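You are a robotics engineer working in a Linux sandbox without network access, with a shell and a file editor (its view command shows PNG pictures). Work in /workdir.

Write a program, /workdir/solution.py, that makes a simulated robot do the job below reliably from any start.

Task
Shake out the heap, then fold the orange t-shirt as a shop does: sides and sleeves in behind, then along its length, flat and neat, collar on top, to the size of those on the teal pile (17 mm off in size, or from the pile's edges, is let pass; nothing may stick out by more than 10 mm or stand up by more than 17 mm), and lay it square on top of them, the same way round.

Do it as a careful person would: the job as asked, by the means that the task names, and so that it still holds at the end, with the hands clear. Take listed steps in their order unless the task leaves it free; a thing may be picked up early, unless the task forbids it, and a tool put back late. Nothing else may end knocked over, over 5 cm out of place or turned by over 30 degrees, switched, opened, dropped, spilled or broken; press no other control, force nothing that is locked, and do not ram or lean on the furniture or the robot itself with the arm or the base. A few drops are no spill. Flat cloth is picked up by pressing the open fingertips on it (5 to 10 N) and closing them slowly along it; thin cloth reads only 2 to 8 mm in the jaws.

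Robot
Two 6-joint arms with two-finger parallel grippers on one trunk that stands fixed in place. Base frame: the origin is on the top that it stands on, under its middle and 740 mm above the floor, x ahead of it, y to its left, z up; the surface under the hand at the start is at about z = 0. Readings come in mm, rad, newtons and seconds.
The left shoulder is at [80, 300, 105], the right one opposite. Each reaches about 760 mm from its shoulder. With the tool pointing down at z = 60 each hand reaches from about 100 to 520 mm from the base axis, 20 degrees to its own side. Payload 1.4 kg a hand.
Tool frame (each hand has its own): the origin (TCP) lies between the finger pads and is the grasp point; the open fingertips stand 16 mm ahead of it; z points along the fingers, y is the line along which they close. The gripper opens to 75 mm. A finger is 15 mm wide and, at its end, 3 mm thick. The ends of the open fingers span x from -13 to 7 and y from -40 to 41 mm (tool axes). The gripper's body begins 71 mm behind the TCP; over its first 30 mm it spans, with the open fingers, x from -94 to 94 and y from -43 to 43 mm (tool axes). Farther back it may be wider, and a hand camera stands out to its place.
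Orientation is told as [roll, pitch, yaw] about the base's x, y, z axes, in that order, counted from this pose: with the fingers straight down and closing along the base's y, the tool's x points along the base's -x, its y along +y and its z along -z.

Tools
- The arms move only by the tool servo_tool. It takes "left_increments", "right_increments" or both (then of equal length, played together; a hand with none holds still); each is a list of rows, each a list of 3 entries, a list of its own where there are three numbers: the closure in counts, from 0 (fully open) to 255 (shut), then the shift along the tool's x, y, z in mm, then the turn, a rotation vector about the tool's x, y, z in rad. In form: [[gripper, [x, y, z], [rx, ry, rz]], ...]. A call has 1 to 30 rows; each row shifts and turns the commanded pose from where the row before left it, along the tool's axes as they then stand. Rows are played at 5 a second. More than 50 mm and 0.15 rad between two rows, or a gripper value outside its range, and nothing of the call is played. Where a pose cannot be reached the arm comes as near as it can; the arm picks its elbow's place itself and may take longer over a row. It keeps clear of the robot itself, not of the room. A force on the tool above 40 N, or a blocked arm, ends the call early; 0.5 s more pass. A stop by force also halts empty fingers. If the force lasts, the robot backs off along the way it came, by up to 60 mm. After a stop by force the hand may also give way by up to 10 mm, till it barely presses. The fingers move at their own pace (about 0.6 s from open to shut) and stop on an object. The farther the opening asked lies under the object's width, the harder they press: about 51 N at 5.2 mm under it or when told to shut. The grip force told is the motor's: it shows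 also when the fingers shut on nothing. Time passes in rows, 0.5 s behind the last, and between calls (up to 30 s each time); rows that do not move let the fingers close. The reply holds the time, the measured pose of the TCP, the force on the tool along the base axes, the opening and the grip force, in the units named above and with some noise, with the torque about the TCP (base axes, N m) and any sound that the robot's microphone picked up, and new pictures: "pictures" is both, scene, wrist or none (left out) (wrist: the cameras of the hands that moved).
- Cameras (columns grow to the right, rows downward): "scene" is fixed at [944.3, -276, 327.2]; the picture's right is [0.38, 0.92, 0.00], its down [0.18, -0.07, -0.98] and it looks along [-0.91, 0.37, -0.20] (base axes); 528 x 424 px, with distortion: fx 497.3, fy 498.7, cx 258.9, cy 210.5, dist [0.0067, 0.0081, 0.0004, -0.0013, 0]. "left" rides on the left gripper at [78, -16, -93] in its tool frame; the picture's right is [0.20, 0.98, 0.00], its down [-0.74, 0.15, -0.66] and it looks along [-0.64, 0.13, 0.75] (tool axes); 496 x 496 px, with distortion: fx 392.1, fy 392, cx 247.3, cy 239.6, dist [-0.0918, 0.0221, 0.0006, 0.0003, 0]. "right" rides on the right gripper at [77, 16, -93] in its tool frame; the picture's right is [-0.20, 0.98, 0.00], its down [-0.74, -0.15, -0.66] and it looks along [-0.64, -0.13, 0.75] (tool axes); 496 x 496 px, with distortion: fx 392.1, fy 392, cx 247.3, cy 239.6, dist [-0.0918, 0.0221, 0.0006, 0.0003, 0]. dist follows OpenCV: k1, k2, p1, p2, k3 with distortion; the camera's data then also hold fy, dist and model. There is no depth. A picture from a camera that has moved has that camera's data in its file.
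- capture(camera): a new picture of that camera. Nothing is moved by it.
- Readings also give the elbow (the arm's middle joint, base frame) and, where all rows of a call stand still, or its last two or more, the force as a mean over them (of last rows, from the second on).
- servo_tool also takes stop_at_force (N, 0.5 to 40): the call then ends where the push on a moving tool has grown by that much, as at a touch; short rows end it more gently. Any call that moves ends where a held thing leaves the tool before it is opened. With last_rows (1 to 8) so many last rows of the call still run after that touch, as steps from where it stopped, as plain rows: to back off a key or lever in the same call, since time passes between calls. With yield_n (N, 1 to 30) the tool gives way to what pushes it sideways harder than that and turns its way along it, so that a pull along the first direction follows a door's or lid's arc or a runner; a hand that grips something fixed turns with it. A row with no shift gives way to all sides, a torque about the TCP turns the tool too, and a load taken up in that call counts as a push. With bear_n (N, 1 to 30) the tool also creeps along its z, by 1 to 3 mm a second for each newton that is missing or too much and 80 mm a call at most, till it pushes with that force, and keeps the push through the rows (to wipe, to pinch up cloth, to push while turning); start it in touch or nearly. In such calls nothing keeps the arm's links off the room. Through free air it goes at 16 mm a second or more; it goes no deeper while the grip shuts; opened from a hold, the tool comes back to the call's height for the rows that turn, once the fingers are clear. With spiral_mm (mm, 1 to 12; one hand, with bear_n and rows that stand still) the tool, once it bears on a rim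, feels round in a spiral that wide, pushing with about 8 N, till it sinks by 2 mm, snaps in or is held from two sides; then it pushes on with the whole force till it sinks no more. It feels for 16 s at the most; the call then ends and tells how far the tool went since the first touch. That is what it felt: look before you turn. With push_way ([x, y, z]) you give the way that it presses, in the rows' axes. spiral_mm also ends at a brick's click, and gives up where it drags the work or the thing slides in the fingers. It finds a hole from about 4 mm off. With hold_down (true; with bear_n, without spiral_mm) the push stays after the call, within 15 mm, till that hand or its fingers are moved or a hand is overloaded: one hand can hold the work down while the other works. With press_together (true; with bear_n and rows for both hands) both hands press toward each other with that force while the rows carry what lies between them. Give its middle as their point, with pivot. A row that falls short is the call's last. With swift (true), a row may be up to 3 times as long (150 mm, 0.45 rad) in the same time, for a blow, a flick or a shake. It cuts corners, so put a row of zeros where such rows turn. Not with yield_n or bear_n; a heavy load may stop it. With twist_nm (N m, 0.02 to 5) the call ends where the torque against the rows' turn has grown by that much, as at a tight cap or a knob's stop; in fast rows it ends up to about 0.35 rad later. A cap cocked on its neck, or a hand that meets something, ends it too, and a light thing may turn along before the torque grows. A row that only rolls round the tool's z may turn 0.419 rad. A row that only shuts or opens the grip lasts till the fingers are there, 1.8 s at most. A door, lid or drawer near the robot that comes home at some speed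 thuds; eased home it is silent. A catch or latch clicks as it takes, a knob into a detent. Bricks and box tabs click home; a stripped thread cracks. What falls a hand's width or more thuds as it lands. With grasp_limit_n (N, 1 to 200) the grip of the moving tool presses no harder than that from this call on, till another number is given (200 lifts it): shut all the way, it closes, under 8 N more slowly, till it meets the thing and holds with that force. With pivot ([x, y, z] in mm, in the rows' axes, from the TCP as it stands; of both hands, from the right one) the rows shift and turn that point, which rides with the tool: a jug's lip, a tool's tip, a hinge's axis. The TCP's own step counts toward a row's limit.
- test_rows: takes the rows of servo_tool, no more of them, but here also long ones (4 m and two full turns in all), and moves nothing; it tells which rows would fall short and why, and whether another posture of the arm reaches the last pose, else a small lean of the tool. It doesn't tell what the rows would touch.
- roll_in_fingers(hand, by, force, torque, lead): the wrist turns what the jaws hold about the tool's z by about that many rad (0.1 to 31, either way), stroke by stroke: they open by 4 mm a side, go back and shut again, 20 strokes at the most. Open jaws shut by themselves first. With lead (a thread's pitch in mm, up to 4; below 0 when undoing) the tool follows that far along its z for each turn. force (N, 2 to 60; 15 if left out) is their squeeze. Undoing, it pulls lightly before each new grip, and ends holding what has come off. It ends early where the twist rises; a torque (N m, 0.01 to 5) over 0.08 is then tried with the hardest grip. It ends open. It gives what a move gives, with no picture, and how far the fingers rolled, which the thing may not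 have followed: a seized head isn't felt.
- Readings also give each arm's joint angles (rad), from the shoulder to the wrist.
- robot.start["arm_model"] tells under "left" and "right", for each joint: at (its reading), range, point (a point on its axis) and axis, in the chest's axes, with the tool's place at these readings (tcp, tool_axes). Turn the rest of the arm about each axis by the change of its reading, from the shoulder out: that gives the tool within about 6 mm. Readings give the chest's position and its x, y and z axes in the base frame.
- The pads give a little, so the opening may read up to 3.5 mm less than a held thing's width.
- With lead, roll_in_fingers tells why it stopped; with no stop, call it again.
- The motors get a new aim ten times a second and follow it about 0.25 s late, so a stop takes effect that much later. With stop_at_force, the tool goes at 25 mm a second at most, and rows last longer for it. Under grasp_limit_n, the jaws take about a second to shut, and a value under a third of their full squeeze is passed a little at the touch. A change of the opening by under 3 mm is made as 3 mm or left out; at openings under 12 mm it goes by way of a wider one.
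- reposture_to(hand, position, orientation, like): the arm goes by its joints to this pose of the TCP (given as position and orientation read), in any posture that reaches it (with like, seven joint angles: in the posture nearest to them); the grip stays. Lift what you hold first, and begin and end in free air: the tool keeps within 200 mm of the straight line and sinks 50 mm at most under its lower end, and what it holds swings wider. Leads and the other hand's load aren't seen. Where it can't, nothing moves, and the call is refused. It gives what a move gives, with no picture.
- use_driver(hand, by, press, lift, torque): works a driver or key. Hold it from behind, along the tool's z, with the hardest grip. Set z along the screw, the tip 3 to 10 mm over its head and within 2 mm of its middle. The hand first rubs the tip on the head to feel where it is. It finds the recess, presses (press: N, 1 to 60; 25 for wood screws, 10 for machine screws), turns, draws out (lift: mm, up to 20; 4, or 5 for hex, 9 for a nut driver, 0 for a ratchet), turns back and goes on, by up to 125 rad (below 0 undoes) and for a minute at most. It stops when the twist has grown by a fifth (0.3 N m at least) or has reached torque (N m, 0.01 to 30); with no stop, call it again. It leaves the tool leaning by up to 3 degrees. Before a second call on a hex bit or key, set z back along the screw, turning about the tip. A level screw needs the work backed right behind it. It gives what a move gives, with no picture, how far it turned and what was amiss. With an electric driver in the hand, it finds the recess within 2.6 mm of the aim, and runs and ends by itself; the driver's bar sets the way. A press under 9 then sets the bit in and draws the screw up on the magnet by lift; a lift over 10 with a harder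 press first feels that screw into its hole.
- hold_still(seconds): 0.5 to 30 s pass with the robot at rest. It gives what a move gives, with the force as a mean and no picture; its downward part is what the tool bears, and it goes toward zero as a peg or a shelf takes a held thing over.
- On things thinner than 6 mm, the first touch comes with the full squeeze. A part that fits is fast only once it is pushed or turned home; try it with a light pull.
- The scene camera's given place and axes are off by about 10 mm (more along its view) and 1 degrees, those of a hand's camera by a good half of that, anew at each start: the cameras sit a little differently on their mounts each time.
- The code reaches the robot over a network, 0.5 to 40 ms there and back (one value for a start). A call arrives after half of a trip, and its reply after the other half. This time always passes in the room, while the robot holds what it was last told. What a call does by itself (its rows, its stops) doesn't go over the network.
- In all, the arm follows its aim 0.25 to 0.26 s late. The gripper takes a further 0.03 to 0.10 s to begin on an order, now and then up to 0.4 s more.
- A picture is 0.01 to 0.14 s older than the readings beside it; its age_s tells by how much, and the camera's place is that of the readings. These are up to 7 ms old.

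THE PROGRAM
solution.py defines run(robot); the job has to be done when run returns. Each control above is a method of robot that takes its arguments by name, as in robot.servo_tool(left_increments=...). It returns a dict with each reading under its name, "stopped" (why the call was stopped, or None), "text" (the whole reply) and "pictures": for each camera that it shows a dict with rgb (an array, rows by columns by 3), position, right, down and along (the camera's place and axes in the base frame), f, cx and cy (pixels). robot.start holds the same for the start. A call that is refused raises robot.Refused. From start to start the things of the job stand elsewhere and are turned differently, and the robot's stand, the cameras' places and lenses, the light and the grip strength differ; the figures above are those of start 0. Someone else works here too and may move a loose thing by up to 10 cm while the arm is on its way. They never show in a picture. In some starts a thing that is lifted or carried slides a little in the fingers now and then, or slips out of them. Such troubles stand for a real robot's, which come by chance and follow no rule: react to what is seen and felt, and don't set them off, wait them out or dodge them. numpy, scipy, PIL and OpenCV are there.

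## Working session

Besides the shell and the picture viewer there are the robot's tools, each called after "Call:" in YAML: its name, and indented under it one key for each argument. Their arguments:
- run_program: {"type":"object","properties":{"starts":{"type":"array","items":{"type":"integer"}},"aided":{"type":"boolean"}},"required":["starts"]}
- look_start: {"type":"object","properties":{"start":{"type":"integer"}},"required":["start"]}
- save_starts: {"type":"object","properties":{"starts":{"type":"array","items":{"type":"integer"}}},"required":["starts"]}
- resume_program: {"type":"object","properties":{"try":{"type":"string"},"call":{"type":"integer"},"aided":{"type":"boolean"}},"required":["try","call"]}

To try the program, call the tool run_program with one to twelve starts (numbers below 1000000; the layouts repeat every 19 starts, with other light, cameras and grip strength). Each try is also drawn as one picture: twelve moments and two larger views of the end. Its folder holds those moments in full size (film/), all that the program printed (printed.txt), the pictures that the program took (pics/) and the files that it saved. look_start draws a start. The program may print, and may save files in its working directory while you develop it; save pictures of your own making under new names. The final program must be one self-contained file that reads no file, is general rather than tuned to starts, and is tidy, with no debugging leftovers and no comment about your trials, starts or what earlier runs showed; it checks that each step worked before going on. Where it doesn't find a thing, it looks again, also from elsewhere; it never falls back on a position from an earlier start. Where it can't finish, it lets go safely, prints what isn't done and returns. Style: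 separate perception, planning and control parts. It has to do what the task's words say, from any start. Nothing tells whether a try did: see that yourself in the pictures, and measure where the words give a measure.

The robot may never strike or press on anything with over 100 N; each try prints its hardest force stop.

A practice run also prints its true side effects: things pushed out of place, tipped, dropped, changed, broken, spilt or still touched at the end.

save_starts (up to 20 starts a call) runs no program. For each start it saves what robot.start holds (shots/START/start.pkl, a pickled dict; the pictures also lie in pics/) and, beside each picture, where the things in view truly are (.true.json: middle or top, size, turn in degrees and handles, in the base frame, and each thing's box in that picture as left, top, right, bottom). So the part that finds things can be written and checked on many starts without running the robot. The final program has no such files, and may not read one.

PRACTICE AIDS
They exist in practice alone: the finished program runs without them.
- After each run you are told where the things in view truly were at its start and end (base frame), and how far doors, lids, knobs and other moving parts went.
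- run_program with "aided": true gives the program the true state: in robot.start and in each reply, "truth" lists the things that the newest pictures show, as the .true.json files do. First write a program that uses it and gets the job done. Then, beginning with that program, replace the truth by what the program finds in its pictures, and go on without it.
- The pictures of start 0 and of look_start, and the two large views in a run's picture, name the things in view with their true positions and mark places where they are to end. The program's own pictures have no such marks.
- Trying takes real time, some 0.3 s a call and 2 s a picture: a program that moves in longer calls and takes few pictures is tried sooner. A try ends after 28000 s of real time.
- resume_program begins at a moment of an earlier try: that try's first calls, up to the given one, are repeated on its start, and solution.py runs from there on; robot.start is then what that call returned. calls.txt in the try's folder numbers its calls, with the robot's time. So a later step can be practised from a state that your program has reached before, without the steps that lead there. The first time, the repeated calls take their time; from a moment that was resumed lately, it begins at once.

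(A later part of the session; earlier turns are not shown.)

```bash
cd /workdir; cat src/c_control.py src/e_skills.py
```

```text
# ---------------------------------------------------------------- control

def other_hand(hand):
    return HANDS[hand == HANDS[0]]


def closure(opening):
    return int(np.clip(round(255 * (1 - opening / FULL_OPEN)), 0, 255))


class Driver:
    """Moves the arms along paths given in true coordinates, and keeps what they report.

    A path is a list of (joint readings, opening in mm), one for each row.
    """
    ROW_MM, ROW_RAD = 48.0, 0.145

    def __init__(self, robot):
        self.robot, self.reply = robot, robot.start
        chest = np.array(self.reply["chest position"])
        self.arms = {hand: Arm(self.reply["arm_model"][hand], chest) for hand in HANDS}
        self.postures, self.aim, self.told = Postures(self.arms), {}, {}
        self.opening, self.adrift = dict.fromkeys(HANDS, FULL_OPEN), set()
        for hand in HANDS:
            self.take_up(hand)

    def joints(self, hand):
        return np.array(self.reply[hand + "_joint angles"])[Arm.JOINTS]

    def pose(self, hand):
        return self.arms[hand].true_pose(self.joints(hand))

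    def aimed(self, hand):
        return self.arms[hand].true_pose(self.aim[hand])

    def width(self, hand):
        return self.reply[hand + "_gripper_width"]

    def take_up(self, hand):
        """Count the next rows from where the hand stands."""
        self.aim[hand] = self.joints(hand)
        self.told[hand] = self.arms[hand].chain(self.aim[hand])[:2]

    def anchor(self, hand):
        """After a call that was cut short, the arm's aim is only roughly known. In free air, give it anew."""
        self.take_up(hand)
        (tcp, tool), like = self.told[hand], np.insert(self.aim[hand], 2, 0.0)
        try:
            self.reply = self.robot.reposture_to(hand=hand, position=tcp.tolist(), like=like.tolist(),
                                                 orientation=Rotation.from_matrix(tool @ TOOL_DOWN).as_euler("xyz").tolist())
            self.adrift.remove(hand)
        except self.robot.Refused:
            pass

    def rows_between(self, hand, first, second, pace=1.0):
        (p0, r0), (p1, r1) = (self.arms[hand].chain(q)[:2] for q in (first, second))
        return max(np.linalg.norm(p1 - p0) / self.ROW_MM, np.linalg.norm(turn_between(r0, r1)) / self.ROW_RAD) / pace

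    def play(self, paths, pictures="none", swift=False, **options):
        """Play the hands' paths together. Returns whether they were played to the end as asked."""
        count = max(len(path) for path in paths.values())
        paths = {hand: path + path[-1:] * (count - len(path)) for hand, path in paths.items()}
        last, steps = {hand: self.aim[hand] for hand in paths}, []
        for k in range(count):
            for parts in itertools.count(1):
                cuts = {hand: np.linspace(last[hand], path[k][0], parts + 1) for hand, path in paths.items()}
                if all(self.rows_between(hand, *pair, 3 if swift else 1) <= 1
                       for hand, cut in cuts.items() for pair in zip(cut, cut[1:])):
                    break
            steps += [{hand: (cuts[hand][part + 1], path[k][1]) for hand, path in paths.items()} for part in range(parts)]
            last = {hand: path[k][0] for hand, path in paths.items()}
        if swift:
            options["swift"] = True
        for first in range(0, len(steps), 30):
            rows = {hand + "_increments": [self.row(hand, *step[hand]) for step in steps[first:first + 30]]
                    for hand in paths}
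            self.reply = self.robot.servo_tool(pictures=pictures if first + 30 >= len(steps) else "none",
                                               **rows, **options)
            if self.reply["stopped"] or "hand out of reach" in self.reply["text"]:
                self.adrift.update(paths)
                for hand in paths:
                    self.take_up(hand)
                return False
        return True

    def row(self, hand, q, opening):
        (p0, r0), (p1, r1) = self.told[hand], self.arms[hand].chain(q)[:2]
        self.told[hand], self.aim[hand], self.opening[hand] = (p1, r1), q, opening
        return [closure(opening), (r0.T @ (p1 - p0)).tolist(), (r0.T @ turn_between(r0, r1)).tolist()]

    def travel(self, ends, openings=None, lowest=75.0):
        """Take empty hands through free air to these readings: together, or else one after the other."""
        return (self.fly(ends, openings, lowest)
                or any(all([self.fly({hand: end}, openings, lowest) for hand, end in ends.items()]) for _ in range(2)))

    def fly(self, ends, openings, lowest):
        for hand in self.adrift & set(ends):
            self.anchor(hand)
        routes, _ = self.postures.transit(ends, self.aim, lowest)
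        count = len(next(iter(routes.values())))
        paths, last = {hand: [] for hand in ends}, dict(self.aim)
        for k in range(count):
            rows = int(max(self.rows_between(hand, last[hand], routes[hand][k], 2) for hand in ends)) + 1
            for hand in ends:
                opening = (openings or self.opening)[hand]
                paths[hand] += [(q, opening) for q in np.linspace(last[hand], routes[hand][k], rows + 1)[1:]]
                last[hand] = routes[hand][k]
        return self.play({hand: path + path[-1:] for hand, path in paths.items()}, swift=True)

    def follow(self, courses, pictures="none", **options):
        """Take the hands along lists of goals."""
        paths, miss, _ = self.postures.follow(courses, self.aim)
        return self.play(paths, pictures, **options) and miss < 8

    def straight(self, hand, tip, rows, opening=None):
        """Goals along a straight line, with the tool as it stands."""
        start, tool = self.aimed(hand)
        wishes = [(TOOL_Y, tool[:, 1], 100), (TOOL_Z, tool[:, 2], 30)]
        return [Goal(place, wishes, self.opening[hand] if opening is None else opening)
                for place in np.linspace(start, tip, rows + 1)[1:]]

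    def still(self, hand, rows=1, opening=None):
        return [(self.aim[hand], self.opening[hand] if opening is None else opening)] * rows


class Eyes:
    """Aims the hand cameras and takes views."""
    WRISTS = (1.44, 1.2, 1.9), (1.44, 1.94, -1.9)               # rolled either way, the camera looks down
    ASLANT = (1.44, 0.85, 1.9), (1.2, 1.2, 1.9), (1.44, 1.55, 1.9)
    FREE_RAY = np.array([0.0, -0.25, 1.0])                      # the middle of what the fingers leave free
    PARK = np.array([-0.45, -0.15, 1.6, 1.4, 1.57, 0.0])
    HEIGHT = 410.0

    def __init__(self, driver):
        self.driver, self.mount, self.fingers = driver, {}, {}
        for hand in HANDS:
            place, axes = View(driver.reply["pictures"][hand]).given
            tcp, tool = driver.told[hand]
            self.mount[hand] = tool.T @ (place - tcp) - TIP, tool.T @ axes

    def posture_for(self, hand, target, wrist):
        """Joint readings, with the wrist's as given, from which the hand's camera looks down on the target."""
        arm, (place, axes) = self.driver.arms[hand], self.mount[hand]

        def misfit(q):
            tip, tool = arm.true_pose(np.r_[q, wrist])
            eye, ray = tip + tool @ place, tool @ axes @ self.FREE_RAY
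            hit = eye[:2] - ray[:2] * eye[2] / min(ray[2], -0.2)
            return np.r_[hit - target, 2 * (eye[2] - self.HEIGHT), 3000 * (q[1] - np.clip(q[1], -0.42, 0.45))]

        q = np.array([bearing(target - arm.foot) * arm.axes[0, 2] - 0.35 * np.sign(wrist[2]), -0.2, 1.5])
        for _ in range(12):
            residual, jacobian = slopes(misfit, q)
            q = q - np.clip(np.linalg.lstsq(jacobian, residual, rcond=None)[0], -0.25, 0.25)
        return self.driver.postures.cleared(hand, np.r_[q, wrist])

    def park(self, *hands):
        away = [hand for hand in hands if np.abs(self.driver.aim[hand] - self.PARK).max() > 0.05]
        if away:
            self.driver.travel({hand: self.PARK for hand in away}, dict.fromkeys(away, FULL_OPEN))

    def look_from(self, postures):
        """Move the given hands to these joint readings and, once they are at rest, take their cameras' views."""
        driver = self.driver
        driver.travel(postures, dict.fromkeys(postures, FULL_OPEN))
        driver.play({hand: driver.still(hand, 1, FULL_OPEN) for hand in postures}, "wrist")
        return [self.view(hand) for hand in postures]

    def view(self, hand):
        driver = self.driver
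        view = View(driver.reply["pictures"][hand], driver.arms[hand], driver.joints(hand))
        if hand in self.fingers:
            view.labels[self.fingers[hand]] = HIDDEN
        for other in HANDS:
            tcp, _, points, _ = driver.arms[other].chain(driver.joints(other))
            foot = lifted(points[0], 0)
            view.hide_links([foot, *points[1:3]] if other == hand else [foot, *points[1:], tcp])
        return view

    def look_at(self, hand, target, wrist=WRISTS[0]):
        self.park(other_hand(hand))
        return self.look_from({hand: self.posture_for(hand, np.asarray(target), wrist)})[0]

    def handiest(self, point):
        return min(HANDS, key=lambda hand: abs(np.linalg.norm(point - self.driver.arms[hand].foot) - 390))

    def look_over(self, points):
        """Views of these points, each by the hand that sees it best; the hand that is out begins."""
        order = sorted(HANDS, key=lambda hand: -np.abs(self.driver.aim[hand] - self.PARK).max())
        return [self.look_at(hand, point) for hand in order for point in points if self.handiest(point) == hand]

    def fill_in(self, views, outline):
        """These views, and others of what they leave hidden of an outline on the table."""
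        points = np.linspace(outline, np.roll(outline, 1, 0), 12).reshape(1, -1, 2)
        points = np.dstack([points, np.full(points.shape[:2], CLOTH_Z)])
        for wrist in (self.WRISTS[1], self.ASLANT[0]):
            hidden = points[np.all([view.sample(view.labels, points) == HIDDEN for view in views], 0), :2]
            if len(hidden):
                target = np.median(hidden, 0)
                views = views + [self.look_at(self.handiest(target), target, wrist)]
        return views

    def look_round(self, middle):
        """Views of a folded shirt from three sides, and one from over its far end."""
        hand = self.handiest(middle)
        away = unit(middle - self.driver.arms[hand].foot)
        return ([self.look_at(hand, middle + 15 * away, wrist) for wrist in self.ASLANT]
                + [self.look_at(hand, middle + 120 * away)])

    def sweep(self):
        """Views of all the table within reach."""
        def swung(angle):
            return np.r_[angle, -0.2, 1.45, self.WRISTS[0]]

        self.park(*HANDS)
        views = [view for angle in (-0.9, -0.35, 0.1) for view in self.look_from(dict.fromkeys(HANDS, swung(angle)))]
        for hand in HANDS:
            self.driver.travel({other_hand(hand): swung(-0.6)})
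            views += self.look_from({hand: swung(0.6)})
        return views

    def study(self, hand, points):
        """Views of these points from many postures, high and low, from which the arm's errors show."""
        arm, views = self.driver.arms[hand], []
        reach = np.linalg.norm(points - arm.foot, axis=1)
        for wrist in self.WRISTS:
            views += [self.look_at(hand, points[k], wrist) for k in np.argsort(reach * -wrist[2]) if 230 < reach[k] < 700]
        for k in {np.abs(reach - distance).argmin() for distance in (230, 400, 520)}:
            out = unit(points[k] - arm.foot)
            tip = arm.foot + out * np.clip(reach[k] - 40, 220, 500)
            goal = Goal(lifted(tip, 130), [(TOOL_Y, cross(UP, lifted(out, 0)), 50), (TOOL_Z, unit(lifted(0.42 * out, -1)), 50)])
            q, miss, _ = self.driver.postures.solve({hand: goal}, {hand: arm.seed(tip, 0.0)}, stay=1.0)
            if miss < 2 and reach[k] < 640:
                self.park(other_hand(hand))
                views += self.look_from(q)
        return views

    def learn_fingers(self, views):
        """Blank each hand's own fingers in its views from now on. Returns where their tips show."""
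        tips = {}
        for hand in HANDS:
            own = [view for view in views if view.arm is self.driver.arms[hand]]
            mask, tips[hand] = find_fingers(own)
            self.fingers[hand] = grown(mask, 3)
            for view in own:
                view.labels[self.fingers[hand]] = HIDDEN
        return tips


class Hands:
    """What the hands do to cloth: pinch, scoop, let go, pat and slide."""
    FEASIBLE = 110.0

    def __init__(self, driver, eyes):
        self.driver, self.eyes, self.postures = driver, eyes, driver.postures
        self.flipped, self.bias = (), {}

    def paths(self, courses, start=None):
        """Joint paths along goals, with the fingers' order and the corrections found for this move."""
        fitted = {hand: [(goal.flipped() if hand in self.flipped else goal).shifted(self.bias[hand]) for goal in course]
                  for hand, course in courses.items()}
        return self.postures.follow(fitted, start or self.driver.aim)[0]

    def move(self, courses, push=0.0):
        """Follow goals, pressing down with so many newtons. Returns whether that ran to its end."""
        arms = self.driver.arms
        return self.driver.play({hand: [(arms[hand].pressing(q, push), opening) for q, opening in path]
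                                 for hand, path in self.paths(courses).items()})

    def glide(self, first, second, steps):
        return self.move(goals_of({hand: first[hand].toward(second[hand], steps) + [second[hand]] for hand in first}))

    def correct(self, goals, axes=(1, 1, 0)):
        """Aim the next moves off by most of what the hands now miss these goals by."""
        for hand, goal in goals.items():
            self.bias[hand] = self.bias[hand] + 0.7 * np.clip(goal.tip - self.driver.pose(hand)[0], -12, 12) * axes

    def prepare(self, outline, height=70.0):
        """Choose the postures for a move and park the idle hand. Returns the readings above its beginning."""
        self.eyes.park(*(hand for hand in HANDS if hand not in outline))
        cost, q, self.flipped = self.postures.search(outline, self.driver.aim)
        if cost > self.FEASIBLE:
            raise Trouble("the arms cannot reach")
        self.bias = {hand: np.zeros(3) for hand in HANDS}
        rising = {hand: [course[0].shifted(z * UP) for z in (height / 2, height)] for hand, course in outline.items()}
        return {hand: path[-1][0] for hand, path in self.paths(rising, {**self.driver.aim, **q}).items()}

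    def begin(self, outline, height=70.0):
        """Bring the hands to hover over the beginning of a move."""
        first = {hand: course[0] for hand, course in outline.items()}
        lowest = height + min(goal.tip[2] for goal in first.values())
        if not self.driver.travel(self.prepare(outline, height), {hand: goal.opening for hand, goal in first.items()}, lowest):
            raise Trouble("the way was blocked")

    def descend(self, goals, last=14.0):
        """Come down to just over these goals, and take out what the hands miss them by."""
        arrived = self.move({hand: [goal.shifted(z * UP) for z in (45, 30, last, last)] for hand, goal in goals.items()})
        self.correct(goals)
        return arrived

    def holding(self, thinnest, thickest=np.inf, hands=HANDS):
        return all(thinnest < self.driver.width(hand) < thickest for hand in hands)

    def pinch(self, hand, grip):
        """Press the open fingertips on the cloth and close them slowly. Returns where the inner one landed."""
        self.descend({hand: grip(1.0)})
        self.move({hand: [grip(1.0)]})
        self.move({hand: [grip(1.0)] * 2}, 7.0)
        outward = unit(grip(1.0).tip - grip(0.0).tip)
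        landed = self.driver.pose(hand)[0] - outward * self.driver.width(hand) / 2
        self.move({hand: [grip(share).shifted(-8 * outward) for share in (*np.linspace(1, 0, 7)[1:], 0)]}, 7.0)
        return landed[:2]

    def nip(self, fold):
        """Stand the outer fingers on the table beside the cloth's edges, close them over those, and lift a little."""
        shut = {hand: replace(jaws.moved(-6), opening=0.0) for hand, jaws in fold.open.items()}
        return (self.descend({hand: jaws.goal() for hand, jaws in fold.open.items()})
                and self.move(goals_of({hand: [jaws.moved(0, 6), jaws, jaws] for hand, jaws in fold.open.items()}), 0.5)
                and self.move(goals_of({hand: jaws.toward(shut[hand], 6) + [shut[hand]]
                                        for hand, jaws in fold.open.items()}), 1.0)
                and self.glide(shut, fold.held, 3))

    def scoop(self, carry):
        """Slide the lower fingers under the packet's sides, close the upper ones down on it, and lift a little."""
        def course(poses):
            return goals_of({hand: [pose[hand] for pose in poses] for hand in HANDS})

        deepest = carry.BITE + carry.DEEPER         # the cloth's edge gives way at first, before it rides up
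        going_in = [carry.scooping(depth) for depth in (-carry.gap, *np.linspace(-carry.gap, deepest, 10), deepest,
                                                        *np.linspace(deepest, carry.BITE, 3))]
        closing = [carry.scooping(carry.BITE, 0, share) for share in (*np.linspace(1, 0, 8)[1:], 0)]
        return (self.descend({hand: jaws.goal() for hand, jaws in going_in[0].items()}, 10.0)
                and self.move(course(going_in), carry.PUSH) and self.move(course(closing), 2.0)
                and self.glide(carry.scooping(carry.BITE, 3, 0), carry.held, 4))

    def slip_out(self, poses, out=45.0, rise=6.0):
        """Open the upper fingers and draw the lower ones out from under the cloth's sides."""
        courses = {}
        for hand, jaws in poses.items():
            wide = replace(jaws.opened(26.0), care=1.0)
            away = replace(wide, u=wide.u - out * np.sin(wide.toe + wide.skew), v=wide.v + out * np.cos(wide.toe + wide.skew),
                           z=wide.z + rise)
            courses[hand] = jaws.toward(wide, 2) + [wide] + wide.toward(away, 6) + away.toward(away.moved(5, 70), 2)
        self.move(goals_of(courses))

    def let_go(self, hand, way):
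        """Open a pinch and draw the fingers back out of the cloth."""
        driver = self.driver
        driver.play({hand: driver.still(hand, 2, 34.0)})
        back = driver.aimed(hand)[0] + lifted(30 * way, 15)
        driver.follow({hand: driver.straight(hand, back, 4) + driver.straight(hand, back + 50 * UP, 1)})

    def pat(self, points, z, height, force=6.0):
        """Press the cloth flat at these points, with the hand that reaches them best."""
        driver, options = self.driver, []
        for hand in HANDS:
            arm, stands, total = driver.arms[hand], [], 0.0
            for point in points:
                goal = Goal(lifted(point, z), [(TOOL_Y, cross(UP, lifted(unit(point - arm.foot), 0)), 60), (TOOL_Z, -UP, 20)])
                q, miss, cost = self.postures.solve({hand: goal}, {hand: arm.seed(point, 0.0)}, stay=1.0)
                total += min(10 * miss + cost, 100)
                if 10 * miss + cost < 40:
                    stands.append((goal.tip, q[hand]))
            options.append((total, hand, stands))
        _, hand, stands = min(options, key=lambda option: option[0])
        arm, path = driver.arms[hand], []
        for tip, low in stands:
            tool = arm.true_pose(low)[1]
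            wishes = [(TOOL_Y, tool[:, 1], 60), (TOOL_Z, tool[:, 2], 20)]
            near, middle, top = (self.postures.solve({hand: Goal(tip + up * UP, wishes)}, {hand: low})[0][hand]
                                 for up in (6, 0.45 * height, height))
            press = arm.pressing(low, force)
            path += [(q, 20.0) for q in (top, top, middle, near, press, press, middle, top)]
        self.eyes.park(other_hand(hand))
        if path and driver.travel({hand: path[0][0]}, {hand: 20.0}, z + height + 25):
            driver.play({hand: path})

    def slide(self, slide, force):
        """Press on the cloth and take it along over the table."""
        self.begin(slide.outline())
        steps = int(max(np.linalg.norm(slide.end.origin - slide.start.origin) / 12,
                        abs(slide.end.angle - slide.start.angle) * slide.radius / 12)) + 2
        courses = slide.courses(steps)
        if (self.descend({hand: course[0] for hand, course in courses.items()}, 25.0)
                and self.move({hand: [course[0].shifted(8 * UP)] for hand, course in courses.items()})):
            self.move({hand: course[:1] + course + course[-1:] for hand, course in courses.items()}, force)
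        self.rise(*courses)

    def rise(self, *hands, opening=None):
        """Stop pressing and go straight up."""
        driver = self.driver
        tips = {hand: driver.pose(hand)[0] for hand in hands}
        driver.follow({hand: [goal for up in (5, 12, 35, 75) for goal in driver.straight(hand, tip + up * UP, 1, opening)]
                       for hand, tip in tips.items()})

    def put_down(self):
        """Lower what the hands may hold, open them and go clear."""
        driver = self.driver
        tips = {hand: driver.aimed(hand)[0] for hand in HANDS if driver.opening[hand] < 5}
        if tips:
            driver.follow({hand: driver.straight(hand, lifted(tip, min(tip[2], PILE_TOP + 25)), 8) for hand, tip in tips.items()})
            driver.play({hand: driver.still(hand, 3, 30.0) for hand in tips})
            driver.follow({hand: driver.straight(hand, driver.aimed(hand)[0] - 45 * driver.aimed(hand)[1][:, 2], 5) for hand in tips})
            self.rise(*tips)
        self.eyes.park(*HANDS)
```

```bash
cd /workdir; cat src/f_job.py src/x_dev.py; cat dev/e33.py; cat dev/r.sh
```

```text
# ---------------------------------------------------------------- the job

class Job:
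    """The steps in their order. Each looks first, has a few tries, and checks what it did."""
    TRIES = 3

    def __init__(self, robot):
        self.driver = Driver(robot)
        self.eyes = Eyes(self.driver)
        self.hands = Hands(self.driver, self.eyes)
        self.postures = self.driver.postures
        self.room = self.pile = None
        self.shirt, self.folded = None, []      # the shirt's frame and its folded sides, till it is folded in half
        self.packet = self.toes = None

    def steps(self):
        return [("finding the shirt and the pile", self.survey),
                ("laying the shirt out within reach", self.spread_out),
                *(("folding in a side and its sleeve", lambda side=side: self.fold_side(side)) for side in SideFold.ORDER),
                ("folding the shirt along its length", self.fold_in_half),
                ("turning it the same way round as the pile", self.turn_packet),
                ("laying it on the pile", self.lay_on_pile),
                ("flattening it square on the pile", self.finish)]

    # ---- looking

    def survey(self):
        """Look over the table, find the flat shirt and calibrate both arms on it; then find the pile."""
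        arms, views = self.driver.arms, []
        for _ in range(self.TRIES):
            views += self.eyes.sweep()
            shirt, _, _ = match_outline(whole_table(views, CLOTH_Z), OUTLINE, np.radians(np.arange(-180, 180, 4)))
            if shirt is not None:
                corners = shirt.world([[410, 140], [410, -140], [120, 190], [120, -190]])
                views += self.eyes.study("right", corners) + self.eyes.study("left", corners)
                self.shirt, misfit = calibrate(arms, views, self.eyes.learn_fingers(views), shirt)
                if misfit < 3.0:
                    break
                for arm in arms.values():
                    arm.errors = Arm.USUAL
                views = []
        else:
            raise Trouble("no orange shirt was found lying open")
        self.room = Room(arms, self.shirt)
        self.find_pile(rough_pile(views))

    def find_pile(self, guess):
        for _ in range(self.TRIES):
            guess = guess or rough_pile(self.eyes.sweep())
            if guess is not None:
                views = self.eyes.look_round(guess.origin)
                self.pile = fit_pile(views, guess)
                if self.pile and np.linalg.norm(self.pile.frame.origin - guess.origin) < 30:
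                    self.room.set_pile(self.pile)
                    self.postures.obstacles = pile_as_balls(self.pile)
                    return
                guess = rough_pile(views)
        raise Trouble("the teal pile was not found")

    def find_cloth(self, guess, outline, z):
        """Look at the cloth where it should be, and farther afield if it isn't all there. Returns frame and views."""
        low, high = outline.min(0), outline.max(0)
        middle, spread = (low + high) / 2, np.maximum((high - low) / 2 - [110, 170], [0, 0])
        spots = [middle + spread * way for way in ([-1, -1], [1, -1], [1, 1], [-1, 1])[:2 ** np.sum(spread > 20)]]
        angles, frame = guess.angle + np.radians(np.arange(-40, 41, 4)), guess
        for _ in range(self.TRIES):
            views = self.eyes.look_over(frame.world(spots))
            found, agreement, cover = match_outline(whole_table(views, z), outline, angles)
            if agreement > 0.8 and cover > 0.65 and np.linalg.norm(found.world(middle) - frame.world(middle)) < 50:
                return found, self.eyes.fill_in(views, found.world(outline))
            if found is None:
                found = match_outline(whole_table(self.eyes.sweep(), z), outline, angles)[0]
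            frame = found or frame
        raise Trouble("the shirt does not lie as it should")

    def find_shirt(self):
        frame, views = self.find_cloth(self.shirt, shirt_outline(self.folded), CLOTH_Z)
        self.shirt = refit(views, frame, self.folded)
        return views

    def find_strip(self):
        """The shirt with both sides folded in, as wide as it is at the shoulders."""
        points = cloth_points(self.find_shirt(), self.shirt, 5.5)
        strip = fit_piece(points, self.shirt.angle)
        low, high = side_edges(points, strip.collar, [CollarFold.GRIP_U + 4])[0]
        aside = (low + high) / 2
        return Piece(strip.frame.at([0, aside / 2], -aside / strip.length), strip.length, high - low)

    def find_packet(self):
        frame, views = self.find_cloth(self.packet.frame, self.packet.outline, 12.0)
        views += [self.eyes.look_at(hand, frame.origin) for hand in HANDS if self.driver.arms[hand] is not views[0].arm]
        self.packet = fit_piece(cloth_points(views, frame, 12.0), frame.angle)

    # ---- bringing the cloth within reach

    def slide_to(self, piece, end, z, force):
        """Slide a piece to another frame, or half way there if no hand can do that. Returns the frame it went to."""
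        for goal in (end, piece.frame.toward(end, 2)[1]):
            slide = plan_slide(self.postures, piece, goal, z)
            if slide:
                self.hands.slide(slide, force)
                return goal
        raise Trouble("no hand can slide the shirt")

    def place_shirt(self, strains):
        """Slide the open shirt to where these moves are easy. Returns False if there is no such place."""
        for _ in range(self.TRIES):
            now = worst_strain(strains, self.postures, self.shirt, 25.0)
            if now < 12.0:
                break
            outline = shirt_outline(self.folded)
            place = self.room.best_place(self.shirt, outline, np.linspace(-0.3, 0.3, 7), np.arange(-160, 161, 20), strains, 20.0)
            if place is None or now < 25.0 and np.abs(place.world(outline) - self.shirt.world(outline)).max() < 25:
                return place is not None
            low, high = np.clip([outline.min(0), outline.max(0)], [0, -166], [434, 166])
            middle = (low + high) / 2
            self.shirt = self.slide_to(Piece(self.shirt.at(middle), *(high - low)), place.at(middle), CLOTH_Z, 6.0).at(-middle)
            self.find_shirt()
        return True

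    def spread_out(self):
        """Put the shirt where all its folds can be made, or else both side folds."""
        self.find_shirt()
        sides = [side_strain(side) for side in SideFold.ORDER]
        self.place_shirt(sides + [collar_strain(436.0, 172.0, 201.0)]) or self.place_shirt(sides)

    def place_strip(self):
        """Slide the strip to where both hands can fold it."""
        for _ in range(self.TRIES):
            strip = self.find_strip()
            strains = [collar_strain(strip.length, strip.width)]
            now = worst_strain(strains, self.postures, strip.frame, 300.0)
            place = now > 10 and self.room.best_place(strip.frame, strip.outline, np.linspace(-0.9, 0.9, 13),
                                                      np.arange(-200, 201, 25), strains, min(60.0, now - 8))
            if not place:
                return strip
            self.shirt = self.slide_to(strip, place, 8.0, 7.0).at(strip.frame.local(self.shirt.origin))
        return self.find_strip()

    # ---- folding

    def fold_side(self, side):
        fold = SideFold(side)
        for attempt in range(self.TRIES):
            if attempt:
                self.find_shirt()
            self.place_shirt([side_strain(side)])
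            if self.take_sleeve_over(fold) and self.press_side(fold):
                return
        raise Trouble("the sleeve could not be taken over")

    def take_sleeve_over(self, fold):
        driver, hands, shirt = self.driver, self.hands, self.shirt
        hand = fold.plan(self.postures, shirt, hands.FEASIBLE)[1]
        view, = self.eyes.look_from(hands.prepare({hand: fold.outline(shirt)}, 55.0))
        sleeve, agreement = find_part([view], shirt, fold.sleeve, 75, 24, 0.2, cell=1.0)
        if agreement < 0.5:
            return False
        landed = hands.pinch(hand, lambda share_open: fold.grip(sleeve, share_open))
        tip, tool = driver.pose(hand)
        if not hands.holding(1.0, hands=[hand]):
            hands.rise(hand, opening=20.0)
            return False
        dragged = Frame(shirt.origin + tip[:2] - landed, shirt.angle)
        driver.follow({hand: fold.course(dragged, sleeve, tool, tip[:2], sleeve.local(landed), 16)})
        hands.let_go(hand, -fold.onward @ shirt.axes)
        return True

    def press_side(self, fold):
        """Check the new fold and pat it flat. Returns False if the side still lies open."""
        side, stations = fold.side, np.linspace(25, 415, 8)
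        views = self.eyes.look_over(self.shirt.world([[110, 20 * side], [340, 20 * side]]))
        self.shirt = refit(views, self.shirt, self.folded + [side])
        edge = side * side_edges(cloth_points(views, self.shirt, 8.0), self.shirt, stations)[:, int(side > 0)]
        if edge.max() > fold.line + 45:
            return False
        self.folded.append(side)
        along = np.c_[stations, np.polyval(np.polyfit(stations, edge, 1), stations) - 12][::-1]
        spots = np.vstack([along, [[100, 15], [120, -35], [160, -5]]]) * [1, side]
        self.hands.pat(self.shirt.world(spots), CLOTH_Z, 35.0 + 10 * len(self.folded))
        return True

    def fold_in_half(self):
        hands = self.hands
        for _ in range(self.TRIES):
            strip = self.place_strip()
            fold = CollarFold(strip)
            hands.begin(fold.outline())
            if hands.nip(fold) and hands.holding(1.0):
                break
            hands.slip_out(fold.held)
        else:
            raise Trouble("the shoulders could not be taken")
        arch = fold.arch(32)
        if not hands.move(goals_of(arch)):
            raise Trouble("the arms were stopped over the fold")
        hands.slip_out({hand: course[-1] for hand, course in arch.items()})
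        self.packet = Piece(strip.frame.at([strip.length / 2 - 85, 0], np.pi), 230.0, strip.width + 4)
        self.find_packet()
        if abs(self.packet.length - self.pile.length) > 45:
            raise Trouble("the fold did not halve the shirt")
        hands.pat(self.packet.frame.world(in_pairs([[-30, 58], [10, 58], [50, 58]])), 8.0, 55.0)
        self.find_packet()

    # ---- stacking

    def turn_packet(self):
        """Turn the packet on the table till its collar is toward the robot and both hands can carry it."""
        for left in range(self.TRIES + 1, -1, -1):
            packet = self.packet
            if self.toes is None:
                turned = replace(packet, frame=Frame(packet.frame.origin, self.pile.frame.angle / 4 - 0.45))
                self.toes = Carry.best_toes(Postures(self.driver.arms), turned, self.pile)
            if self.toes is None:
                raise Trouble("the pile is out of reach")
            strains = [carry_strain(packet, self.pile, self.toes)]
            now = worst_strain(strains, self.postures, packet.frame, 300.0)
            place = now > 25 and left and self.room.best_place(
                packet.frame, packet.outline, wrap(np.arange(-0.75, 0.35, 0.15) - packet.frame.angle),
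                np.arange(-120, 121, 30), [tolerant(strains[0], 0.1)], min(80.0, now - 15))
            if not place:
                return
            beyond = place.at([0, 0], 0.06 * (place.angle - packet.frame.angle))    # the cloth lags behind the fingers
            self.packet = replace(packet, frame=self.slide_to(packet, beyond, 8.0, 8.0))
            self.find_packet()

    def lay_on_pile(self):
        hands = self.hands
        for attempt in range(self.TRIES):
            self.find_pile(self.pile.frame)
            self.find_packet()
            self.turn_packet()
            carry = Carry(self.driver.arms, self.packet, self.pile, self.toes, 8.0 * attempt)
            hands.begin(carry.outline())
            if hands.scoop(carry) and hands.holding((5.5, 4.5, 1.0)[attempt]):
                break
            hands.slip_out(carry.held)
        else:
            raise Trouble("the folded shirt could not be taken up")
        hands.bias = {hand: np.zeros(3) for hand in HANDS}
        low, up = carry.slack(carry.held, 65.0), carry.slack(carry.held, carry.HEIGHT)
        over, near = carry.slack(carry.laid, carry.HEIGHT), carry.slack(carry.laid, PILE_TOP + 60)
        for first, second, steps in ((carry.held, low, 6), (low, up, 6), (up, over, 20), (over, near, 5)):
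            if not hands.glide(first, second, steps) or not hands.holding(1.0):
                raise Trouble("the folded shirt was lost on the way")
        hands.correct({hand: jaws.goal() for hand, jaws in near.items()}, (1, 1, 1))
        hands.glide(near, carry.laid, 6)
        laid, short = dict(carry.laid), carry.short_hand()
        if short:                           # it lets go first, and the other one draws the shirt the rest of the way
            hands.slip_out({short: laid.pop(short)})
            square = {hand: carry.square[hand].moved(Carry.STRETCH) for hand in laid}
            hands.glide(laid, square, 5)
            laid = square
        hands.slip_out(laid)

    def finish(self):
        """Pat the shirt flat. Pats come in pairs and keep off its edges, where they would work it off the pile."""
        pile, spots = self.pile, [[30, 55], [-10, 55], [-50, 55], [70, 55], [30, 20]]
        for _ in range(self.TRIES):
            self.hands.pat(pile.frame.world(in_pairs(spots)), PILE_TOP + 10, 60.0)
            views = self.eyes.look_round(pile.frame.origin)
            bumps = peaks(height_map(views, pile.frame, np.arange(PILE_TOP, PILE_TOP + 56, 1.5)), PILE_TOP + 31, 24.0)
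            if len(bumps) == 0:
                break
            spots = np.clip(bumps[:4, :2], [-80, -58], [80, 58])
        self.eyes.park(*HANDS)
        uv = footprint(views, pile.frame, ORANGE, np.arange(PILE_TOP + 6, PILE_TOP + 30, 4))
        if len(uv) < 5000:
            raise Trouble("the shirt does not lie on the pile")
        beyond = np.r_[-uv.min(0), uv.max(0)] - np.tile([pile.length, pile.width], 2) / 2
        print("The shirt lies on the pile, %.0f by %.0f mm; its edges are at most %.0f mm off the pile's."
              % (*np.ptp(uv, axis=0), np.abs(beyond).max()))
        if np.abs(beyond).max() > 17:
            raise Trouble("the shirt does not lie square")


def run(robot):
    job = Job(robot)
    steps = job.steps()
    for number, (_, step) in enumerate(steps):
        try:
            step()
        except (Trouble, robot.Refused) as trouble:
            print(f"Stopped: {trouble}. Not done: " + "; ".join(name for name, _ in steps[number:]) + ".")
            job.hands.put_down()
            return


# ================================================================ DEV OVERLAY
import pickle, time, os, sys, re, traceback
np.set_printoptions(precision=1, suppress=True, linewidth=200)
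T0 = time.time()
LOG = open('log.txt', 'w')
START = int(re.findall(r'start(\d+)', os.getcwd())[-1]) if 'start' in os.getcwd() else -1
NCALL, PICS, JOB = [0], set(), [None]
def say(*a):
    print(*a, file=LOG, flush=True)
def things(reply, name='orange'):
    t = reply.get('truth') or []
    t = t['things'] if isinstance(t, dict) else t
    return [x for x in t if name in x['name']]
def fmt(f):
    if isinstance(f, Piece): return fmt(f.frame) + ' %.0fx%.0f' % (f.length, f.width)
    return '(%.0f,%.0f,%.2f)' % (*f.origin, f.angle) if isinstance(f, Frame) else str(f)
def callers(n=5):
    f, out = sys._getframe(2), []
    while f and len(out) < n:
        if f.f_code.co_name not in ('wrapped', '<listcomp>', '<lambda>', 'play', 'fly', '<genexpr>'): out.append(f.f_code.co_name)
        f = f.f_back
    return out
_play = Driver.play
def play(self, paths, pictures='none', *a, **k):
    who = callers()
    if pictures == 'none' and who[0] not in ('travel','look_from') and PICS & set(who[:4]): pictures = 'both'
    ok = _play(self, paths, pictures, *a, **k)
    r = self.reply
    for h in paths:
        p, R = self.pose(h); c, _ = self.aimed(h)
        say(f"  [{NCALL[0]}] {'<'.join(who[:3]):28s} t={r['clock']:.1f} real={time.time()-T0:.0f} {h[0]} aim{c} off{p-c} z{np.round(R[:,2]*100).astype(int)} F{np.array(r[h+'_wrist_force'])} e={self.joints(h)[2]:.2f} w={r[h+'_gripper_width']}", '' if ok else 'FAIL %s %s' % (r['stopped'], [x for x in r['text'].split('\n') if 'reach' in x]))
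    teal = [np.array(x['centre'][:2]) for x in things(r, 'teal') if x['centre'][2] > 20]
    if teal:
        if 'teal' in LAST and np.linalg.norm(teal[0] - LAST['teal']) > 1.5: say('R   TEAL MOVED', NCALL[0], '<'.join(who[:3]), teal[0] - LAST['teal'])
        LAST['teal'] = teal[0]
    if not ok: say('R FAIL', NCALL[0], '<'.join(who[:3]), r['stopped'], [x for x in r['text'].split('\n') if 'reach' in x])
    return ok
Driver.play = play
class Counted:
    def __init__(s, r): s.r = r; s.start = r.start; s.Refused = r.Refused
    def __getattr__(s, n):
        def f(*a, **k):
            NCALL[0] += 1
            return getattr(s.r, n)(*a, **k)
        return f
def tell(frame, tag):
    for x in things(JOB[0].driver.reply):
        say('R  ', tag, 'own', np.c_[frame.local(np.array(x['own_corners'])), np.array(x['own_corners'])[:, 2]].round().astype(int).tolist(), 'neck', frame.local(x['neck']).round(), 'top', x['top_z'], 'open', x['lies_open'])
def draw(views, frame, name, z=8, ur=(-60, 500), vr=(-300, 300), us=(0, 217, 434)):
    t = TopView(views, frame, ur, vr, z, 1.0); im = t.rgb.copy()
    for v in (-94.5, 94.5): im[::6, int(v - vr[0])] = (0, 0, 255)
    for u in us: im[int(u - ur[0]), ::6] = (0, 0, 255)
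    cv2.imwrite(name + '.png', im[..., ::-1])
def draw_piece(views, frame, name, z): draw(views, frame, name, z, (-180, 180), (-170, 170), (-114.5, 114.5))
def after(owner, name, fn):
    old = owner[name] if isinstance(owner, dict) else getattr(owner, name)
    def wrapped(*a, **k):
        r = old(*a, **k); fn(r, *a, **k); return r
    owner.__setitem__(name, wrapped) if isinstance(owner, dict) else setattr(owner, name, wrapped)
G = globals(); LAST = {}
def W(): return [JOB[0].driver.width(h) for h in HANDS]
def keep(name, views):
    pickle.dump([(v.rgb, v.labels, v.lens, v.distortion, v.camera()) for v in views], open(name + '.pkl', 'wb'))
def _shirt(r, job):
    say('R shirt', NCALL[0], fmt(job.shirt), job.folded, [tuple(e) for e in side_edges(cloth_points(r, job.shirt, 6), job.shirt, (20, 60, 120, 200, 280, 350, 420)).astype(int).tolist()] if job.folded else '')
    draw(r, job.shirt, 'v%03d_shirt' % NCALL[0], 5); tell(job.shirt, 'shirt')
def _packet(r, job):
    say('R packet', NCALL[0], fmt(job.packet)); draw_piece(LAST['pts'], job.packet.frame, 'v%03d_packet' % NCALL[0], 15); tell(job.packet.frame, 'packet')
def _pile(r, views, frame):
    say('R pile', NCALL[0], fmt(r), [(r.frame.local(x['centre']).round().tolist(), round(float(np.degrees(wrap(np.radians(x['yaw'] - 90) - r.frame.angle))), 1)) for x in things(JOB[0].driver.reply, 'teal')] if r else '')
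    if r: draw_piece(views, r.frame, 'v_pile', 36); keep('pile', views)
def extent(p, name):
    rows = [p[np.abs(p[:, 0] - u) < 4, 1] for u in (-85, -60, -30, 0, 40, 85)]; cols = [p[np.abs(p[:, 1] - v) < 4, 0] for v in (-70, 0, 70)]
    c, s, a = cv2.minAreaRect(np.float32(p)); a = (a + 45) % 90 - 45
    say('R', name, 'box u', p[:, 0].min(), p[:, 0].max(), 'v', p[:, 1].min(), p[:, 1].max(), 'rect', np.round(c), np.round(sorted(s)), round(a, 1), 'sides', [(int(r.min()), int(r.max())) for r in rows if len(r)], 'ends', [(int(r.min()), int(r.max())) for r in cols if len(r)])
def _foot(r, views, frame, label, *a):
    if label == ORANGE and len(r):
        extent(r, 'FINAL'); draw_piece(views, frame, 'v%03d_final' % NCALL[0], 60); tell(frame, 'final'); keep('final', views)
after(Job, 'find_shirt', _shirt); after(Job, 'find_packet', _packet); after(G, 'fit_pile', _pile); after(G, 'footprint', _foot)
def _height(r, views, frame, zs):
    col = np.zeros((260, 230), np.uint8)
    for u, v, z in r: col[int(u + 130):int(u + 132), int(v + 115):int(v + 117)] = np.clip((z - zs[0] - 3) / 45 * 255, 1, 255)
    im = cv2.applyColorMap(col, cv2.COLORMAP_TURBO); im[col == 0] = 0
    cv2.imwrite('h%03d.png' % NCALL[0], np.vstack([TopView(views, frame, (-130, 130), (-115, 115), zs[0] + 22, 1.0).rgb[..., ::-1], im])); keep('h%03d' % NCALL[0], views)
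    say('R   height', NCALL[0], len(r), len(r) and np.percentile(r[:, 2], [5, 50, 95, 99.5, 100]), peaks(r, 0, 24)[:3].round().astype(int).tolist(), 'true', [x['top_z'] for x in things(JOB[0].driver.reply)])
after(G, 'height_map', _height)
after(G, 'cloth_points', lambda r, views, *a: LAST.update(pts=views))
after(Job, 'find_strip', lambda r, job: say('R strip', fmt(r)))
after(G, 'match_outline', lambda r, *a: say('   match', fmt(r[0]), round(r[1], 2), round(r[2], 2)))
after(G, 'find_part', lambda r, v, shirt, *a, **k: say('R   sleeve', shirt.local(r[0].world(a[0])) - a[0], round(r[0].angle - shirt.angle, 2), round(r[1], 2)))
after(G, 'calibrate', lambda r, *a: say('R calibrated', fmt(r[0]), round(r[1], 2)))
after(G, 'plan_slide', lambda r, p, piece, end, z: say('R slide', NCALL[0], fmt(piece.frame), '->', fmt(end), r and {h: (p.round().tolist(), round(l, 1)) for h, (p, l) in r.presses.items()}))
after(Hands, 'pinch', lambda r, *a: say('R   pinch', NCALL[0], W())); after(Hands, 'nip', lambda r, *a: say('R   nip', NCALL[0], r, W()))
after(Hands, 'scoop', lambda r, h, c: say('R   scoop', NCALL[0], r, W(), JOB[0].toes))
after(Hands, 'prepare', lambda r, h, o, *a: say('R   plan', callers()[1:3], round(h.postures.search(o, h.driver.aim)[0]), h.flipped))
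after(Driver, 'anchor', lambda r, d, h: say('R anchor', NCALL[0], h, d.adrift, d.pose(h)[0] - d.aimed(h)[0], d.reply['text'][-200:].replace('\n', '|')))
_survey = Job.survey
def survey(job):
    f = f'/workdir/cache/{START}.pkl'
    if not os.path.exists(f):
        _survey(job); pickle.dump((job.driver.robot.start, {h: job.driver.arms[h].errors for h in HANDS}, (job.shirt.origin, job.shirt.angle), job.eyes.fingers), open(f, 'wb')); return
    _, e, sh, job.eyes.fingers = pickle.load(open(f, 'rb'))
    for h in HANDS: job.driver.arms[h].errors = e[h]
    job.shirt = Frame(*sh); job.room = Room(job.driver.arms, job.shirt); job.eyes.park(*HANDS)
    exec(open('/workdir/dev/layouts.py').read().split('if __name__')[0], LAST); p = LAST['L'][START % 19][1]
    job.find_pile(Frame(np.array(p['centre'][:2]), np.radians(p['yaw'] - 90)))
Job.survey = survey
def state(job): return dict(start=job.driver.robot.start, errors={h: job.driver.arms[h].errors for h in HANDS}, fingers=job.eyes.fingers, shirt=(job.shirt.origin, job.shirt.angle), folded=list(job.folded), table=job.room.table, toes=job.toes, **{k: v and (v.frame.origin, v.frame.angle, v.length, v.width) for k, v in (('pile', job.pile), ('packet', job.packet))})
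HOOKS, RESUME, STOP = {}, None, 99
def run(robot):
    r, first = Counted(robot), 0
    if robot.start['clock'] > 0:
        s = pickle.load(open(f'/workdir/runs/{RESUME[0]}/state{RESUME[1]}.pkl', 'rb')); first = RESUME[1]; r.start = s['start']
    job = JOB[0] = Job(r); d = job.driver
    if first:
        d.reply = robot.start; job.eyes.fingers = s['fingers']; job.shirt = Frame(*s['shirt']); job.folded = s['folded']; job.toes = s['toes']
        for h in HANDS: d.arms[h].errors = s['errors'][h]; d.take_up(h); d.opening[h] = d.width(h)
        job.pile, job.packet = (v and Piece(Frame(v[0], v[1]), v[2], v[3]) for v in (s['pile'], s['packet']))
        job.room = Room(d.arms, job.shirt); job.room.table = s['table']; job.room.set_pile(job.pile); d.postures.obstacles = pile_as_balls(job.pile)
    HOOKS.get('init', lambda j: 0)(job)
    for k, (name, step) in list(enumerate(job.steps()))[first:STOP]:
        if k: pickle.dump(state(job), open(f'state{k}.pkl', 'wb'))
        say('R == step', k, name, 'at call', NCALL[0], 't', round(d.reply['clock']), 'real', round(time.time() - T0))
        try:
            step(); HOOKS.get(k, lambda j: 0)(job)
        except Exception as e:
            say('R TROUBLE', repr(e), '' if isinstance(e, Trouble) else traceback.format_exc()); print('TROUBLE', repr(e)); job.hands.put_down(); return

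PICS |= {'nip'}
def test_anchor(job):
    if START != 49: return
    d = job.driver; job.eyes.park(*HANDS)
    job.eyes.look_at('left', np.array([300., 100])); say('R before', d.pose('left')[0] - d.aimed('left')[0], d.joints('left') - d.aim['left'])
    d.adrift.add('left')
    job.eyes.park(*HANDS); say('R parked', d.pose('left')[0] - d.aimed('left')[0], 100 * (d.joints('left') - d.aim['left']))
    job.eyes.look_at('left', np.array([300., 100])); say('R after', d.pose('left')[0] - d.aimed('left')[0], 100 * (d.joints('left') - d.aim['left']))
HOOKS[0] = test_anchor
#!/bin/bash
# usage: dev/r.sh RUN [pattern to drop]
for d in /workdir/runs/$1_start*; do echo "=== $d"; grep ^R $d/log.txt | grep -vE "== step|${2:-zzzz}" | sed 's/np.float64//g; s/^R //' | cut -c1-260; done; date
```

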